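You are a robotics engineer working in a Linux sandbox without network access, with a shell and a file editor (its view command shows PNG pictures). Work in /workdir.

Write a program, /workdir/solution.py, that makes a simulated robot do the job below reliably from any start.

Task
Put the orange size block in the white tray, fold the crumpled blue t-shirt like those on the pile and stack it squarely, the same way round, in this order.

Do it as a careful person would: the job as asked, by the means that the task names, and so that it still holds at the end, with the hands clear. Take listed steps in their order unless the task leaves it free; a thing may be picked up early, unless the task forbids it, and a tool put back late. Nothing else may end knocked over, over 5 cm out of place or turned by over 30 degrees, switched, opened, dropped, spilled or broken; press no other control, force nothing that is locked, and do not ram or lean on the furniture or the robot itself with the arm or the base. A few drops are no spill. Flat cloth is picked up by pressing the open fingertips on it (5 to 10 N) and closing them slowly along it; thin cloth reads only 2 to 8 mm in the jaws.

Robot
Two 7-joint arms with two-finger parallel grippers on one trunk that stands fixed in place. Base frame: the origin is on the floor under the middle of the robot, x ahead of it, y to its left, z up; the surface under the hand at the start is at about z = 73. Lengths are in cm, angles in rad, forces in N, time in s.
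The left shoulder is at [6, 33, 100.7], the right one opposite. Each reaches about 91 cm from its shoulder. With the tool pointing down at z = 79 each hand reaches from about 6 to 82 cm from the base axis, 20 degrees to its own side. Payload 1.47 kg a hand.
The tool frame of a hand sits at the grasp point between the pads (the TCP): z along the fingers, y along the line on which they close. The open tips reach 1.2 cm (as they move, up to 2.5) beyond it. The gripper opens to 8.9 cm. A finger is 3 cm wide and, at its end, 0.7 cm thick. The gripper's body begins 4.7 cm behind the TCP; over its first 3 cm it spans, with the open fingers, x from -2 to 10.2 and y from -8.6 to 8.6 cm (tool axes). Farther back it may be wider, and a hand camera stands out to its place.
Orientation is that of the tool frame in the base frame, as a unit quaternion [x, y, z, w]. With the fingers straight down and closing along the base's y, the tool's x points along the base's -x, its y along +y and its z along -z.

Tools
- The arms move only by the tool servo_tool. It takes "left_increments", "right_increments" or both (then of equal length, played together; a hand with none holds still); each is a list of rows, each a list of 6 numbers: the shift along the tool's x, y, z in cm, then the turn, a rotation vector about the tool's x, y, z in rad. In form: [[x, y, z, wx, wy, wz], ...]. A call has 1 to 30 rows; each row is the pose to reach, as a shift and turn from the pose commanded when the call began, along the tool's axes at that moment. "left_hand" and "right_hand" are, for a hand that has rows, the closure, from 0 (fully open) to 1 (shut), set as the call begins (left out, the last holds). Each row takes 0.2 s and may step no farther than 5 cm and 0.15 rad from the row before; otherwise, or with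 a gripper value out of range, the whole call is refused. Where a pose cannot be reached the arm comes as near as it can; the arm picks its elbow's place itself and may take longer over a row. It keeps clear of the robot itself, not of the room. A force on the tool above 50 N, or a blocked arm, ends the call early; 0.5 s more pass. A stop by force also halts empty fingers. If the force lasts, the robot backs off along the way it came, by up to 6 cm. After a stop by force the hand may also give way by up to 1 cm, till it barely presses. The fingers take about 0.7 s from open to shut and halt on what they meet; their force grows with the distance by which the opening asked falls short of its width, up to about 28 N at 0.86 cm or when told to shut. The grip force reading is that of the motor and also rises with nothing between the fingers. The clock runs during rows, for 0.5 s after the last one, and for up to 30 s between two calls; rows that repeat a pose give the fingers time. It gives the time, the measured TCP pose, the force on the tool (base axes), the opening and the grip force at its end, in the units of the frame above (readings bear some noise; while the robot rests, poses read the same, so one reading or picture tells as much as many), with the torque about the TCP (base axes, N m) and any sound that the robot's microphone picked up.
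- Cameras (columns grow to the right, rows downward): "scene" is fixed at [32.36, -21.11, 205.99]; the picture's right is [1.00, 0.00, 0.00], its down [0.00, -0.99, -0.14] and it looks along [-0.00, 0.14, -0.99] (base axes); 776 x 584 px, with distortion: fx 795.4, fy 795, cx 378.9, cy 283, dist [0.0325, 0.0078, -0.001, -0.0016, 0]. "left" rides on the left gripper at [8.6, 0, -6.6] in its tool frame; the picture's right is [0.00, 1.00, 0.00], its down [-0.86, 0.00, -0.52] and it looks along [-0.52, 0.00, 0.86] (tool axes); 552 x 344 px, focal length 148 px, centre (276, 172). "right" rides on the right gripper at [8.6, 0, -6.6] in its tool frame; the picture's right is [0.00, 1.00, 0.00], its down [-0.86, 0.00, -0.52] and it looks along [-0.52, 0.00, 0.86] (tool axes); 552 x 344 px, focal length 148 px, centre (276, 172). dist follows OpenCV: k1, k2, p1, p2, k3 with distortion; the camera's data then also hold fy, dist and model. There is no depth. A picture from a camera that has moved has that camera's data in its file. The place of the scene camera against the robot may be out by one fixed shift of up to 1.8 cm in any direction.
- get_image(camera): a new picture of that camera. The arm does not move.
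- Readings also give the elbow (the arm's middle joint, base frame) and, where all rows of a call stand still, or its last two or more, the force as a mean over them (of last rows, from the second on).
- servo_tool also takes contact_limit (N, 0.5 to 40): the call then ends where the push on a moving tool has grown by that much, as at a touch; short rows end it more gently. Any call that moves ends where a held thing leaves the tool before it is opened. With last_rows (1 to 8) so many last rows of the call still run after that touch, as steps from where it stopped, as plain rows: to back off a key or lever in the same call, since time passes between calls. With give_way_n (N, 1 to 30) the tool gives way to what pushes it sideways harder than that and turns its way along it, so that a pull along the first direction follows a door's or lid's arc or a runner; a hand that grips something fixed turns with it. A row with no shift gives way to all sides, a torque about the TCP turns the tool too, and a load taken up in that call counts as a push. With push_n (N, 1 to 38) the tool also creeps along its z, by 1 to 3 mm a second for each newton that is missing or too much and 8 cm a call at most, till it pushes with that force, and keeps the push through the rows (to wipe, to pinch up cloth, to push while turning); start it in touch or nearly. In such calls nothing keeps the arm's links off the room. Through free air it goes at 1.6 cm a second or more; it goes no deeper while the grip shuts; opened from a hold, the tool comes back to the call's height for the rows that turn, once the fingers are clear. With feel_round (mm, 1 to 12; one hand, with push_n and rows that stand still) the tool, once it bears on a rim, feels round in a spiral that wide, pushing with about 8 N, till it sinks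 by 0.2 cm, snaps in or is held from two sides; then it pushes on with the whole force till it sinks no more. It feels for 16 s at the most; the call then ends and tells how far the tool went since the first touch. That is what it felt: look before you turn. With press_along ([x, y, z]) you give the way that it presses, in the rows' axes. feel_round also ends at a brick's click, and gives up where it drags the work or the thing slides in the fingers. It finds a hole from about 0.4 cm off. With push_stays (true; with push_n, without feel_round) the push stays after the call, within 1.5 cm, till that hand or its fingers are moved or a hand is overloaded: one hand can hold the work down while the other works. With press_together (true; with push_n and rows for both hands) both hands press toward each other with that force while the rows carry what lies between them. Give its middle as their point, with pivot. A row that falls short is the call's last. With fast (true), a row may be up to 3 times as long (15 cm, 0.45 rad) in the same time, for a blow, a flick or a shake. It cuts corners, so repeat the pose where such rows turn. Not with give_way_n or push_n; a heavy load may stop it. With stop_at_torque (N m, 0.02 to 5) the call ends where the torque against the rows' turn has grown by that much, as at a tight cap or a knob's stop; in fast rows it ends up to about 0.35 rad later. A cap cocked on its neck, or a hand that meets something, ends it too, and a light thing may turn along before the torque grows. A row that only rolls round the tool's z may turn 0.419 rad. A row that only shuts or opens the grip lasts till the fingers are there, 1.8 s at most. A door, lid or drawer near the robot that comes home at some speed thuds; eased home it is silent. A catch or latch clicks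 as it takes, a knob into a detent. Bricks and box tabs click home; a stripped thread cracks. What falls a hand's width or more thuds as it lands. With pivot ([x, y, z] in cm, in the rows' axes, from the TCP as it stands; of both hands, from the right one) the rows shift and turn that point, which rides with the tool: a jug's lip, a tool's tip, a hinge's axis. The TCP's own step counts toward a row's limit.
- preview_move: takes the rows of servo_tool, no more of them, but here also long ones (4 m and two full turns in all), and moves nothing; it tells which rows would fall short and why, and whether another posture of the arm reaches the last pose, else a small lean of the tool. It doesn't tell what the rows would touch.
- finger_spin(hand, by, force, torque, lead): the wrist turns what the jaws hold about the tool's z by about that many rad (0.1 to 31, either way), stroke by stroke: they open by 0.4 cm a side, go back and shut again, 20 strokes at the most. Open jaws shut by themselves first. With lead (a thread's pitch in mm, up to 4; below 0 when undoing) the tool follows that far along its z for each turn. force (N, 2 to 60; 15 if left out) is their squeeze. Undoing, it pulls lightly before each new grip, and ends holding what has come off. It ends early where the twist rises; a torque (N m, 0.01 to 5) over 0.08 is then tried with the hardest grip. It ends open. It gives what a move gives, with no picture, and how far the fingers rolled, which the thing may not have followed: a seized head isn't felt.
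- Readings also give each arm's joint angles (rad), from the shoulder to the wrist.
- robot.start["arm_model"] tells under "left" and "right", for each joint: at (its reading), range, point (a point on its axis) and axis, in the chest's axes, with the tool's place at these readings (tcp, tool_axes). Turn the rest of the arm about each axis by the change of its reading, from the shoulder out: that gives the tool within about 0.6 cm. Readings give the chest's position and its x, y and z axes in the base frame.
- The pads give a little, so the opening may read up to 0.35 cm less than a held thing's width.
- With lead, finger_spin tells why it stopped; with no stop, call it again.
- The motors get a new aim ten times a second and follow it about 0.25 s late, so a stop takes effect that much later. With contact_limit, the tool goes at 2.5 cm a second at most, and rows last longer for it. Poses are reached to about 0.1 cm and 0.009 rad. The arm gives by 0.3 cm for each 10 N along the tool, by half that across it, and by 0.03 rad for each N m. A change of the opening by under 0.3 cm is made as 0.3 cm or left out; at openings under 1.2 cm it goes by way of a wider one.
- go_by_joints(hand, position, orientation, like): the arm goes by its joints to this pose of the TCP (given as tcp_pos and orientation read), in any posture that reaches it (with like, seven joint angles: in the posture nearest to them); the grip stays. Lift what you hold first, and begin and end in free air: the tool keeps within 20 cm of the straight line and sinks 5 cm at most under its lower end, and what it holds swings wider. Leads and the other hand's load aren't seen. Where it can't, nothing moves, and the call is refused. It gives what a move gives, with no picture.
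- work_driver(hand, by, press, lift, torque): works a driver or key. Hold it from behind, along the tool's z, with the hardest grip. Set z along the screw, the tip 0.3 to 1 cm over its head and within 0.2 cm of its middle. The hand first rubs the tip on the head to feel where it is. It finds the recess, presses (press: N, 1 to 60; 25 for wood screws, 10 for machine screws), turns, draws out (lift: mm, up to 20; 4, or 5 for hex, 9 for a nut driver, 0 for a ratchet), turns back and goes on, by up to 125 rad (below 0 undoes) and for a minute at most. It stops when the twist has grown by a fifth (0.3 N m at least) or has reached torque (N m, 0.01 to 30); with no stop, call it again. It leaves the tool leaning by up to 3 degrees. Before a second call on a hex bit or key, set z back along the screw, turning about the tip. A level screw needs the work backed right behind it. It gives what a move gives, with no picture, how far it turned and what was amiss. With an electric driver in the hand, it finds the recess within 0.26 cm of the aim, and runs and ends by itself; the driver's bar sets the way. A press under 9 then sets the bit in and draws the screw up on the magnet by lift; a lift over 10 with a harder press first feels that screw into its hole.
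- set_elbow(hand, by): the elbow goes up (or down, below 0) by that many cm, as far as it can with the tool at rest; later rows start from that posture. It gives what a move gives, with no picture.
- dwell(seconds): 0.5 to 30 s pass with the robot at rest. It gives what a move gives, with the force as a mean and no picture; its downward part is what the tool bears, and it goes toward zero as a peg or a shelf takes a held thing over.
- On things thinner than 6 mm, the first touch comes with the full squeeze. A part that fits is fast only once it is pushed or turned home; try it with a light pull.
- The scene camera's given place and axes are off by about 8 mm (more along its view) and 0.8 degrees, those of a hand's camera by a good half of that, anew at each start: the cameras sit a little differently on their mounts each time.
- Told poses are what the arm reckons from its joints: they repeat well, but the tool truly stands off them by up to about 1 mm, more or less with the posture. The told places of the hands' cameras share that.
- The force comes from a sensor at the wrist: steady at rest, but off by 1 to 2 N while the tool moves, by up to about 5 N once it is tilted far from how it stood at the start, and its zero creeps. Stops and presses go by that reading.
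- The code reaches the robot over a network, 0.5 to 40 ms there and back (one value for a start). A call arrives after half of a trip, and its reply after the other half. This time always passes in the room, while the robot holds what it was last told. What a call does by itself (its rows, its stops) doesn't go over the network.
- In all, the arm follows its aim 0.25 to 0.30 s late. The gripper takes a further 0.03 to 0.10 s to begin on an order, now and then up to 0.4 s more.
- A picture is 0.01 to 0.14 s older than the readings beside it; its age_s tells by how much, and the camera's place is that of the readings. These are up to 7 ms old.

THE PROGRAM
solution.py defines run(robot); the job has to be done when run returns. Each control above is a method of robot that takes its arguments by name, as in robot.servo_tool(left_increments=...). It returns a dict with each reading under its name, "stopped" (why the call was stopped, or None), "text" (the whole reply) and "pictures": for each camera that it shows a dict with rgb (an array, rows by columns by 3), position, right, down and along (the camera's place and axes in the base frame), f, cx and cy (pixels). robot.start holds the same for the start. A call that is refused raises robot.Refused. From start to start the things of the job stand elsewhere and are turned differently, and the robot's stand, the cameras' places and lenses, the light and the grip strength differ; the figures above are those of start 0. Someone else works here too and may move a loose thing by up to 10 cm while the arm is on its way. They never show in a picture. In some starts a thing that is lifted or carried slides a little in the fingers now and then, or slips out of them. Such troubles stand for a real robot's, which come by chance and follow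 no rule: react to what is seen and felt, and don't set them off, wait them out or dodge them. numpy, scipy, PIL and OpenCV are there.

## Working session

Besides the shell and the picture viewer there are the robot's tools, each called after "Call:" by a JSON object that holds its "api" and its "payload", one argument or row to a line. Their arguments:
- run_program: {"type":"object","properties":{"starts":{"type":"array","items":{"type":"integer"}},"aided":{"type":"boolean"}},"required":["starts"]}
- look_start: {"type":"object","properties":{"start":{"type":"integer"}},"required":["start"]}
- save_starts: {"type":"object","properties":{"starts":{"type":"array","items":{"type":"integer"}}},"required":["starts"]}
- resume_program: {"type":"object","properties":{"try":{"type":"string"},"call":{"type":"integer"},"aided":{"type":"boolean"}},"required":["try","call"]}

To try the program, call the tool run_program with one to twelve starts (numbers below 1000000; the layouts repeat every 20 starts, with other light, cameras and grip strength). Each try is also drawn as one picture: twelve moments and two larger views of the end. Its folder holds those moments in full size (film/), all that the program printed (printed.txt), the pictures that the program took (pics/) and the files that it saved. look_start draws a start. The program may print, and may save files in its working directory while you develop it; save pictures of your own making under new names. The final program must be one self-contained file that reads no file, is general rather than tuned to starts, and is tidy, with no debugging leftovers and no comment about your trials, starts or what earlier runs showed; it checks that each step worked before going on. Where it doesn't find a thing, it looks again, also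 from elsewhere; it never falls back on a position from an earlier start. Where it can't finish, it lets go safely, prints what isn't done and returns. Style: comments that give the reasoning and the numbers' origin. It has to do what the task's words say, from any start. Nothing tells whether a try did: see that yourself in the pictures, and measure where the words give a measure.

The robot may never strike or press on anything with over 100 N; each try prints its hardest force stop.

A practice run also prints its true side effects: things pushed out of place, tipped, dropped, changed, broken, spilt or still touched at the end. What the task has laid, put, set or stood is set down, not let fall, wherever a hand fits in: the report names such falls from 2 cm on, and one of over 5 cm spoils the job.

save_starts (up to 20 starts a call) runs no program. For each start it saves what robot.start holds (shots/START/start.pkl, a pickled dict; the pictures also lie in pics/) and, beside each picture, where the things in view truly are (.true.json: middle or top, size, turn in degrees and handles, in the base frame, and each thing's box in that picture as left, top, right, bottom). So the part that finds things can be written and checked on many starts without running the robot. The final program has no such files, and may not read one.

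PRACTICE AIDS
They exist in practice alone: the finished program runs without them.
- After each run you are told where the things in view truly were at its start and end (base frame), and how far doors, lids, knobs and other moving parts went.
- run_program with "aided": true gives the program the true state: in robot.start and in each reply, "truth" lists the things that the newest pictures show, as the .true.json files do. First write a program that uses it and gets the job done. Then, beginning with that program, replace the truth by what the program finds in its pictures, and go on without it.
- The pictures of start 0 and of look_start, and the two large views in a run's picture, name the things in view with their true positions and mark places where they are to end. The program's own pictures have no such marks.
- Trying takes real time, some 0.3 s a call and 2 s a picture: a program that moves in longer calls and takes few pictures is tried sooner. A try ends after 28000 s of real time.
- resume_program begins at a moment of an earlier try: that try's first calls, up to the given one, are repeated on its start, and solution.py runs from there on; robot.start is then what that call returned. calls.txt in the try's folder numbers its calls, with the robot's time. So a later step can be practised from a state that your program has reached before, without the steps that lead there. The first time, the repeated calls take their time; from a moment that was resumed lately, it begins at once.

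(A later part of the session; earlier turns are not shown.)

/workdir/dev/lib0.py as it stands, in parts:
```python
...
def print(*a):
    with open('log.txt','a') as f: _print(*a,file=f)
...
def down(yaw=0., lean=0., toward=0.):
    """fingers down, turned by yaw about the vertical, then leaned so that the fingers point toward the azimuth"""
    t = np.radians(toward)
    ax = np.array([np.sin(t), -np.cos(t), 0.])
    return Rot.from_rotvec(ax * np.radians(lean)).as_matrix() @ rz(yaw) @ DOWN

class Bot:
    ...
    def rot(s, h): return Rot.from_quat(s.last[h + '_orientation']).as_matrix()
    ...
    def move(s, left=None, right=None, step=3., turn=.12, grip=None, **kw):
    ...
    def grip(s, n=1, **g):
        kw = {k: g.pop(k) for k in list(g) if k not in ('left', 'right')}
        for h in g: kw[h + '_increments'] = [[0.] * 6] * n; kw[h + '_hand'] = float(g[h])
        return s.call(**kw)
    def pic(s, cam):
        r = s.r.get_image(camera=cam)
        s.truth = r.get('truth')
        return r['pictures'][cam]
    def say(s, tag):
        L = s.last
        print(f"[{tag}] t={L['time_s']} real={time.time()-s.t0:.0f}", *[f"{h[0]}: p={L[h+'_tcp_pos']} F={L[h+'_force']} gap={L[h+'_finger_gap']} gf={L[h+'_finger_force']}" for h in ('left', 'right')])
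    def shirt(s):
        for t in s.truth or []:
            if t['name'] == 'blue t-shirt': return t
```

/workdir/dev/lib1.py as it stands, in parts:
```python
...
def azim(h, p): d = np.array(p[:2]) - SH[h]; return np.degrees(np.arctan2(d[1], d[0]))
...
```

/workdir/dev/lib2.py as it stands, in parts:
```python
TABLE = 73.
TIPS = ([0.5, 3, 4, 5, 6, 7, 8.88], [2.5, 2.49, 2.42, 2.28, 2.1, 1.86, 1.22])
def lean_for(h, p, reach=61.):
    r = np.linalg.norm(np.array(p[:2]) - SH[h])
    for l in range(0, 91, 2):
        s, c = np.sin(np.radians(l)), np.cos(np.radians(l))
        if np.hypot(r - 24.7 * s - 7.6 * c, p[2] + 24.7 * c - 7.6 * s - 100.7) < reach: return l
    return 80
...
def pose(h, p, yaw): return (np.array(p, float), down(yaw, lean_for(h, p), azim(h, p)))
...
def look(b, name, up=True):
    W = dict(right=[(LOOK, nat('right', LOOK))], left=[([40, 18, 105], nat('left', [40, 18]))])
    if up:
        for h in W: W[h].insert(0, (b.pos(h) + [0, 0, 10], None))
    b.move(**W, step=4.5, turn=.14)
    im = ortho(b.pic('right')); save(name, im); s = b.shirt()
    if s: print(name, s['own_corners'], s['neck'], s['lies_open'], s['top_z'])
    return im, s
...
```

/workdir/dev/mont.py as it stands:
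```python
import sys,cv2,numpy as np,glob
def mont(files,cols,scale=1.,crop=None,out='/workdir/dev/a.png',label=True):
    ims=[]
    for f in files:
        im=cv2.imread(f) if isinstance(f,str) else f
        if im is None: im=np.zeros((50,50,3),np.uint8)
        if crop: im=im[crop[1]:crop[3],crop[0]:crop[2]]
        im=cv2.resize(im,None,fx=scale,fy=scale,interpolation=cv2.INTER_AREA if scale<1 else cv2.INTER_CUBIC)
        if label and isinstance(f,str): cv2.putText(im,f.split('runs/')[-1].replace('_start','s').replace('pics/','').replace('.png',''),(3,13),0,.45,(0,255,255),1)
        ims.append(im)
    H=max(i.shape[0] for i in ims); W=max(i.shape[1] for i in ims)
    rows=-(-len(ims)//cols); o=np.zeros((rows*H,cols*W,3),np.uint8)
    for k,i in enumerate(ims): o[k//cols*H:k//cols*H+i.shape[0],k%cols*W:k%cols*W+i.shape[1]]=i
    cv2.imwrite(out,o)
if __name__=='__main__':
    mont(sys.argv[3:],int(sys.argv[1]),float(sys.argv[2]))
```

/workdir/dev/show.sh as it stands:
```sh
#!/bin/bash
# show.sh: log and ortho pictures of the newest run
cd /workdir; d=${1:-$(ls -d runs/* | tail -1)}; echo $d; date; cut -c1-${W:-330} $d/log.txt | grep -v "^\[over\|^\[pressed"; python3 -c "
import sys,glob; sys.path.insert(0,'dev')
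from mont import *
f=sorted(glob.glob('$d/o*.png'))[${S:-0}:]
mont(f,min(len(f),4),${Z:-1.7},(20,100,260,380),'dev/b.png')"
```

View /workdir/dev/b.png

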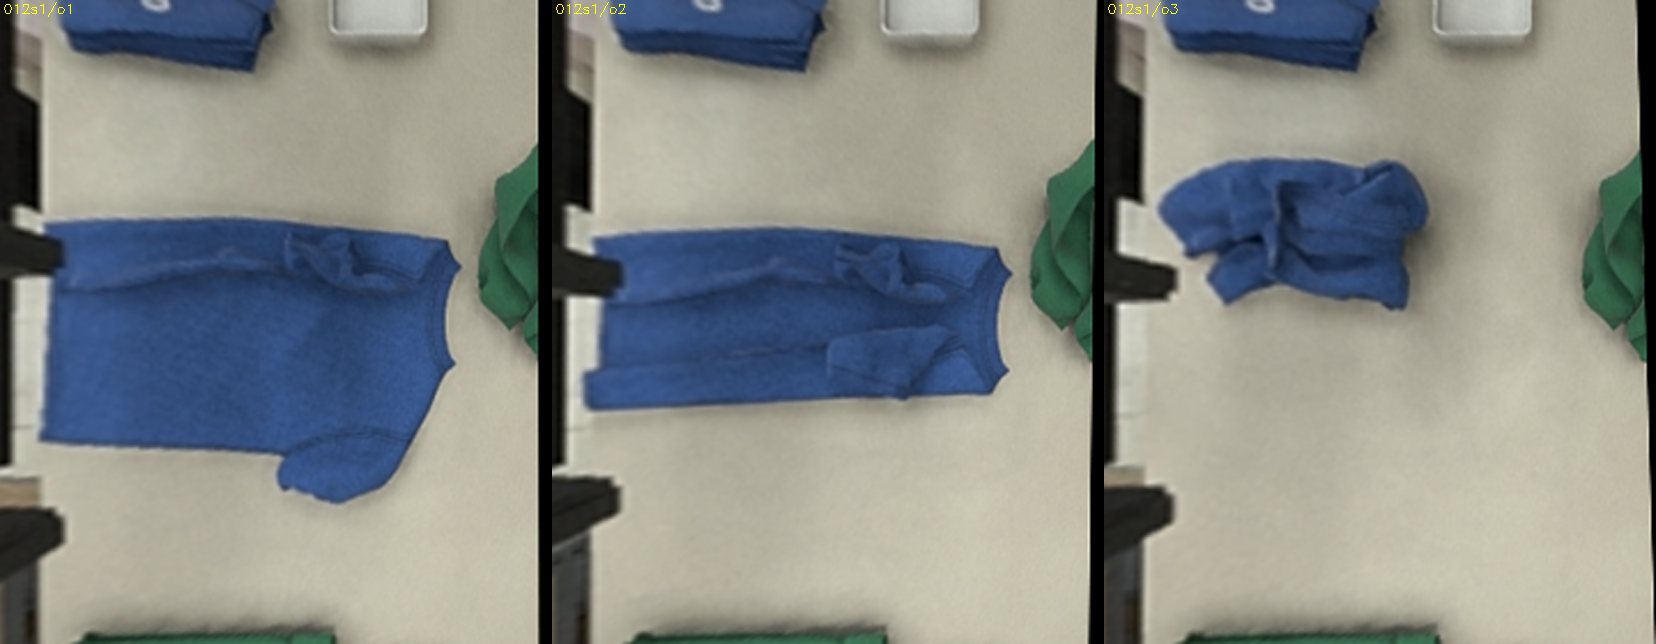

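View /workdir/dev/a.png

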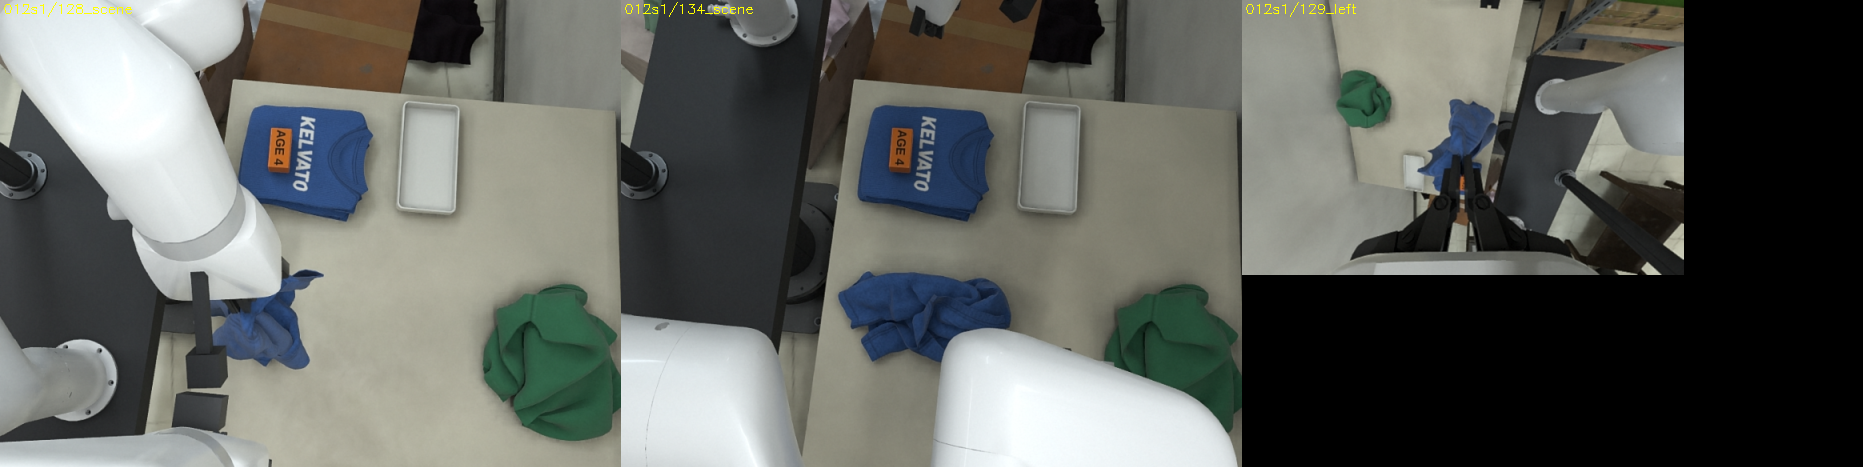

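```bash
cd /workdir/dev; cat >> lib2.py <<'EOF'
def pinch3(b, pts, gap=4., force=7, z=TABLE, extra=0):
    """pts: hand -> (xy, yaw)"""
    W = {}
    for h, (xy, yaw) in pts.items():
        l = lean_for(h, [*xy, 75.5], 62); az = azim(h, xy)
        off = (yaw - az) % 180; off = min(off, 180 - off); sg = 1 if np.cos(np.radians(yaw - az)) > 0 else -1
        R = down(yaw, max(extra, l / max(.6, np.cos(np.radians(off)))), yaw if sg > 0 else yaw - 180)
        P = np.array([*xy, z]) - R[:, 2] * np.interp(gap, *TIPS) + [0, 0, 1.2 * np.sqrt(1 - R[2, 2] ** 2)]
        mid = b.rot(h) @ Rot.from_rotvec(Rot.from_matrix(b.rot(h).T @ R).as_rotvec() / 2).as_matrix()
        W[h] = [(P + [0, 0, 12], R), (P + [0, 0, 1.2], R)]
    g = {h: 1 - gap / 8.88 for h in pts}
    b.move(**W, step=4.5, turn=.14, grip=g); b.say('over')
    b.grip(n=3, **g, push_n=force); b.say('pressed')
    b.grip(n=2, **{h: 1 for h in pts}, push_n=force); b.say('shut')
    return {h: v[1] for h, v in pts.items()}
EOF
cat > e3.py <<'EOF'
def run(robot):
    b = Bot(robot)
    yc = -29.7; d = 6.
    y = pinch3(b, {'left': (np.array([63., yc + d]), 270), 'right': (np.array([63., yc - d]), 90)}, 3.5)
    def at(x, z): return {'left': pose('left', [x, -26 + d + .3, z], y['left']), 'right': (np.array([x, -26 - d - .3, z]), down(90, 12, 90))}
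    ks = [at(60, 85), at(45, 102), at(35, 117)]
    b.move(**{h: [k[h] for k in ks] for h in y}, step=4, turn=.14, grip={h: 1 for h in y}); b.say('hang')
    b.pic('scene'); print(b.shirt()); b.pic('left'); b.pic('right')
    ks = [at(35, 115), at(38, 112), at(56, 94), at(54, 88), at(45, 81), at(39, 77.5)]
    b.move(**{h: [k[h] for k in ks] for h in y}, step=3, turn=.14); b.say('laid')
    b.grip(left=.6, right=.6)
    im, s = look(b, 'o3'); b.pic('scene'); print(s)
EOF
cat lib0.py kin.py lib1.py lib2.py e3.py > ../solution.py
```

```text
(no output)
```

Call:
{"api": "resume_program", "payload": {
  "try": "012_start1",
  "call": 94,
  "aided": true
}}

```text
start 1: the program ran to its end; ended at 208 s after 12 calls; force stops 0; side effects: none; picture: runs/013_start1/film.png
truly, at the start (base frame, cm): orange size block middle [34.5, 7.4, 78.6], turned -88.0 degrees; team tee tray top [60.3, 10.2, 73.4], turned -90.0 degrees; blue t-shirt middle [47.5, -31.4, 76.2], its own corners (two of the hem, then the upper outer ends) [[48.5, -27.1, 73.1], [50.4, -32.0, 73.2], [48.7, -42.7, 73.1], [42.1, -27.6, 73.1]], the middle of its top edge [47.3, -34.9, 77.3], 19% lying open; folded blue t-shirt middle [39.1, 7.7, 76.1], turned -91.0 degrees; folded blue t-shirt middle [39.0, 6.7, 74.0], turned -94.0 degrees; white tray middle [60.3, 10.2, 74.1], turned -90.0 degrees
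truly, at the end (base frame, cm): orange size block middle [34.5, 7.4, 78.6], turned -88.0 degrees; team tee tray top [60.3, 10.2, 73.4], turned -90.0 degrees; blue t-shirt middle [44.0, -23.7, 75.1], its own corners (two of the hem, then the upper outer ends) [[29.8, -27.3, 74.0], [34.3, -16.9, 74.9], [47.7, -25.1, 75.3], [47.3, -31.5, 73.2]], the middle of its top edge [38.0, -25.0, 75.6], 26% lying open; folded blue t-shirt middle [39.1, 7.7, 76.1], turned -91.0 degrees; folded blue t-shirt middle [39.0, 6.7, 74.0], turned -94.0 degrees; white tray middle [60.3, 10.2, 74.1], turned -90.0 degrees
```

```bash
S=0 Z=2.3 W=400 /workdir/dev/show.sh; cd /workdir; python3 dev/mont.py 3 0.9 $(ls runs/013*/pics/*scene.png | tail -2) dev/b.png $(ls runs/013*/pics/*left.png | tail -1) $(ls runs/013*/pics/*right.png | tail -2|head -1)
```

```text
runs/013_start1
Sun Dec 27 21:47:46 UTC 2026
[shut] t=192.4 real=71 l: p=[63.2, -23.4, 76.15] F=[-0.6, 2.0, 7.5] gap=0.36 gf=21.9 r: p=[63.1, -35.83, 75.91] F=[0.2, -0.3, 7.1] gap=0.32 gf=5.1
  short left 0.6 [ 35.09 -19.93 116.41] [ 35.  -19.7 117. ] [1.559, 0.391, -0.716, 1.115, 0.291, 1.491, 2.496] []
[hang] t=196.2 real=97 l: p=[35.09, -19.93, 116.41] F=[0.4, -0.5, -0.6] gap=0.32 gf=21.8 r: p=[35.21, -32.32, 116.84] F=[0.5, 0.2, -0.4] gap=0.24 gf=3.5
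{'name': 'blue t-shirt', 'centre': [34.4, -23.8, 98.9], 'corners': [[41.4, -22.9, 114.5], [32.7, -13.8, 77.7], [27.4, -27.6, 77.6], [33.9, -33.6, 103.6]], 'top_z': 117.3, 'own_corners': [[27.4, -27.6, 77.6], [31.7, -19.6, 77.9], [33.3, -23.4, 104.5], [32.2, -33.2, 104.1]], 'lies_open': 0.12, 'neck': [41.5, -24.8, 113.8]}
[laid] t=202.0 real=186 l: p=[39.06, -19.99, 77.37] F=[0.7, -0.4, 1.4] gap=0.36 gf=22.0 r: p=[39.06, -32.43, 77.54] F=[0.6, 0.5, 0.6] gap=0.24 gf=3.6
o3 [[29.8, -27.3, 74.0], [34.3, -16.9, 74.9], [47.7, -25.1, 75.3], [47.3, -31.5, 73.2]] [38.0, -25.0, 75.6] 0.26 80.0
{'name': 'blue t-shirt', 'centre': [44.0, -23.7, 75.1], 'corners': [[52.9, -17.8, 74.8], [36.1, -11.4, 73.9], [31.3, -31.3, 73.3], [50.1, -32.4, 75.6]], 'top_z': 80.0, 'own_corners': [[29.8, -27.3, 74.0], [34.3, -16.9, 74.9], [47.7, -25.1, 75.3], [47.3, -31.5, 73.2]], 'lies_open': 0.26, 'neck': [38.0, -25.0, 75.6]}
```

View /workdir/dev/a.png

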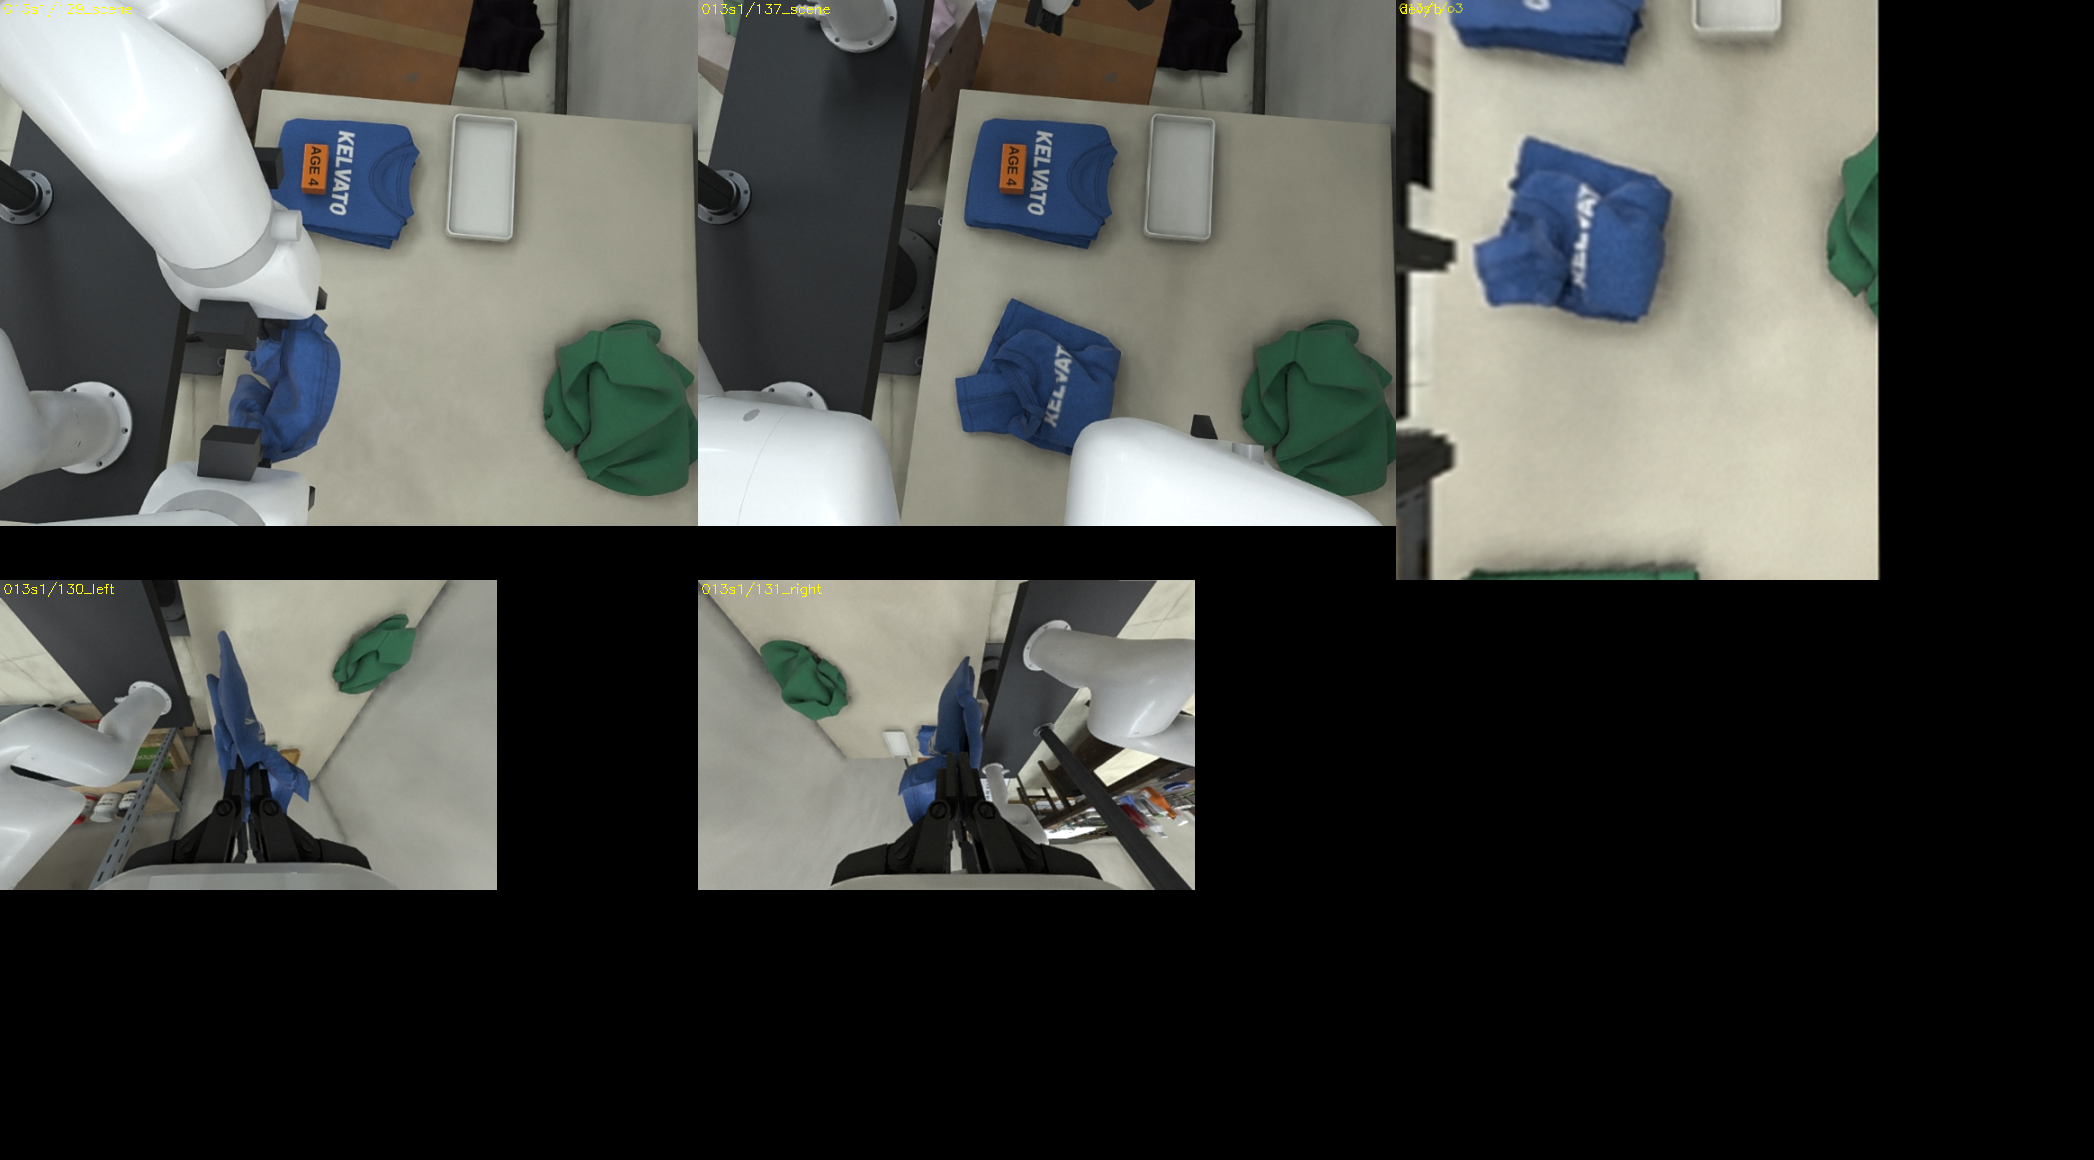

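```bash
cd /workdir; ls; ls dev runs; cat dev/lib0.py dev/kin.py
```

```text
dev
pics
runs
shots
solution.py
start0
dev:
a.png
b.png
e1.py
e2.py
e3.py
e4.py
kin.py
lib0.py
lib1.py
lib2.py
m0.png
m12.png
m16.png
m4.png
m8.png
mont.py
show.sh

runs:
002_start0
003_start0
003_start1
003_start12
003_start3
004_start1
005_start1
006_start1
007_start1
008_start1
009_start1
010_start1
011_start1
012_start1
013_start1
import time, pickle, os
_print=print
def print(*a):
    with open('log.txt','a') as f: _print(*a,file=f)
import numpy as np, cv2
from scipy.spatial.transform import Rotation as Rot, Slerp

DOWN = np.diag([-1., 1., -1.])
def rz(a): return Rot.from_euler('z', a, degrees=True).as_matrix()
def down(yaw=0., lean=0., toward=0.):
    """fingers down, turned by yaw about the vertical, then leaned so that the fingers point toward the azimuth"""
    t = np.radians(toward)
    ax = np.array([np.sin(t), -np.cos(t), 0.])
    return Rot.from_rotvec(ax * np.radians(lean)).as_matrix() @ rz(yaw) @ DOWN

class Bot:
    def __init__(s, robot):
        s.r = robot; s.last = robot.start; s.n = 0; s.t0 = time.time()
    def pos(s, h): return np.array(s.last[h + '_tcp_pos'], float)
    def rot(s, h): return Rot.from_quat(s.last[h + '_orientation']).as_matrix()
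    def call(s, **kw):
        t = time.time()
        r = s.r.servo_tool(**kw); s.last = r
        if r['stopped']: print('  STOP', r['stopped'])
        return r
    def path(s, h, ways, step, turn):
        p, R = s.pos(h), s.rot(h); out = []
        for q, Q in ways:
            q = p if q is None else np.array(q, float); Q = R if Q is None else Q
            out.append((q, Q)); p, R = q, Q
        return out
    def move(s, left=None, right=None, step=3., turn=.12, grip=None, **kw):
        W = {h: s.path(h, w if isinstance(w, list) else [w], step, turn) for h, w in (('left', left), ('right', right)) if w is not None}
        cur = {h: (s.pos(h), s.rot(h)) for h in W}
        rows = {h: [] for h in W}
        for k in range(len(next(iter(W.values())))):
            n = 1
            for h in W:
                q, Q = W[h][k]; p, R = cur[h]
                n = max(n, int(np.ceil(np.linalg.norm(q - p) / step)), int(np.ceil(Rot.from_matrix(R.T @ Q).magnitude() / turn)))
            for h in W:
                q, Q = W[h][k]; p, R = cur[h]; w = Rot.from_matrix(R.T @ Q).as_rotvec()
                rows[h] += [(p + (q - p) * i / n, R @ Rot.from_rotvec(w * i / n).as_matrix()) for i in range(1, n + 1)]
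                cur[h] = (q, Q)
        return s.play(rows, grip, **kw)
    def play(s, rows, grip=None, **kw):
        N = len(next(iter(rows.values())))
        for a in range(0, N, 30):
            args = dict(kw)
            for h in rows:
                p, R = s.pos(h), s.rot(h)
                args[h + '_increments'] = [[*map(float, R.T @ (q - p)), *map(float, Rot.from_matrix(R.T @ Q).as_rotvec())] for q, Q in rows[h][a:a + 30]]
                if grip and h in grip and a == 0: args[h + '_hand'] = float(grip[h])
            r = s.call(**args)
            if r['stopped']: break
        for h in rows:
            e = np.linalg.norm(s.pos(h) - rows[h][-1][0])
            if e > .5 and 'contact_limit' not in kw and 'push_n' not in kw: print('  short', h, round(e, 1), s.pos(h), rows[h][-1][0], s.last[h + '_joint angles'], [l for l in s.last['text'].split('\n') if 'reach' in l or 'row' in l])
        return r
    def grip(s, n=1, **g):
        kw = {k: g.pop(k) for k in list(g) if k not in ('left', 'right')}
        for h in g: kw[h + '_increments'] = [[0.] * 6] * n; kw[h + '_hand'] = float(g[h])
        return s.call(**kw)
    def pic(s, cam):
        r = s.r.get_image(camera=cam)
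        s.truth = r.get('truth')
        return r['pictures'][cam]
    def say(s, tag):
        L = s.last
        print(f"[{tag}] t={L['time_s']} real={time.time()-s.t0:.0f}", *[f"{h[0]}: p={L[h+'_tcp_pos']} F={L[h+'_force']} gap={L[h+'_finger_gap']} gf={L[h+'_finger_force']}" for h in ('left', 'right')])
    def shirt(s):
        for t in s.truth or []:
            if t['name'] == 'blue t-shirt': return t
import numpy as np
from scipy.spatial.transform import Rotation as Rot
def hat(a): return np.array([[0,-a[2],a[1]],[a[2],0,-a[0]],[-a[1],a[0],0]])
class Arm:
    def __init__(s, start, h):
        m = start['arm_model'][h]; c = np.array(start['chest position'])
        s.at = np.array(m['at']); s.lo, s.hi = np.array(m['range']).T
        s.pt = np.array(m['point']) + c; s.ax = np.array(m['axis']); s.ax /= np.linalg.norm(s.ax, axis=1)[:, None]
        s.tcp = np.array(m['tcp']) + c; s.R = np.array(m['tool_axes']).T
        s.K = [hat(a) for a in s.ax]
    def fk(s, q):
        R = np.eye(3); t = np.zeros(3); P = []; A = []
        for i in range(7):
            P.append(R @ s.pt[i] + t); A.append(R @ s.ax[i])
            d = q[i] - s.at[i]; K = s.K[i]
            Q = np.eye(3) + np.sin(d) * K + (1 - np.cos(d)) * K @ K
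            t = t + R @ (s.pt[i] - Q @ s.pt[i]); R = R @ Q
        return R @ s.tcp + t, R @ s.R, np.array(P), np.array(A)
    def ik(s, p, R, q0, rest=None, n=100):
        q = np.array(q0, float)
        for k in range(n):
            x, X, P, A = s.fk(q)
            e = np.r_[(p - x) / 30, Rot.from_matrix(R @ X.T).as_rotvec()]
            J = np.vstack([np.cross(A, x - P).T / 30, A.T])
            Ji = J.T @ np.linalg.inv(J @ J.T + 1e-3 * np.eye(6))
            d = Ji @ e
            if rest is not None and k < n - 20: d += (np.eye(7) - Ji @ J) @ (0.2 * (rest - q))
            q = np.clip(q + d * min(1, .3 / max(1e-9, abs(d).max())), s.lo + .05, s.hi - .05)
        return q, np.linalg.norm(e[:3]) * 30, np.linalg.norm(e[3:])
```

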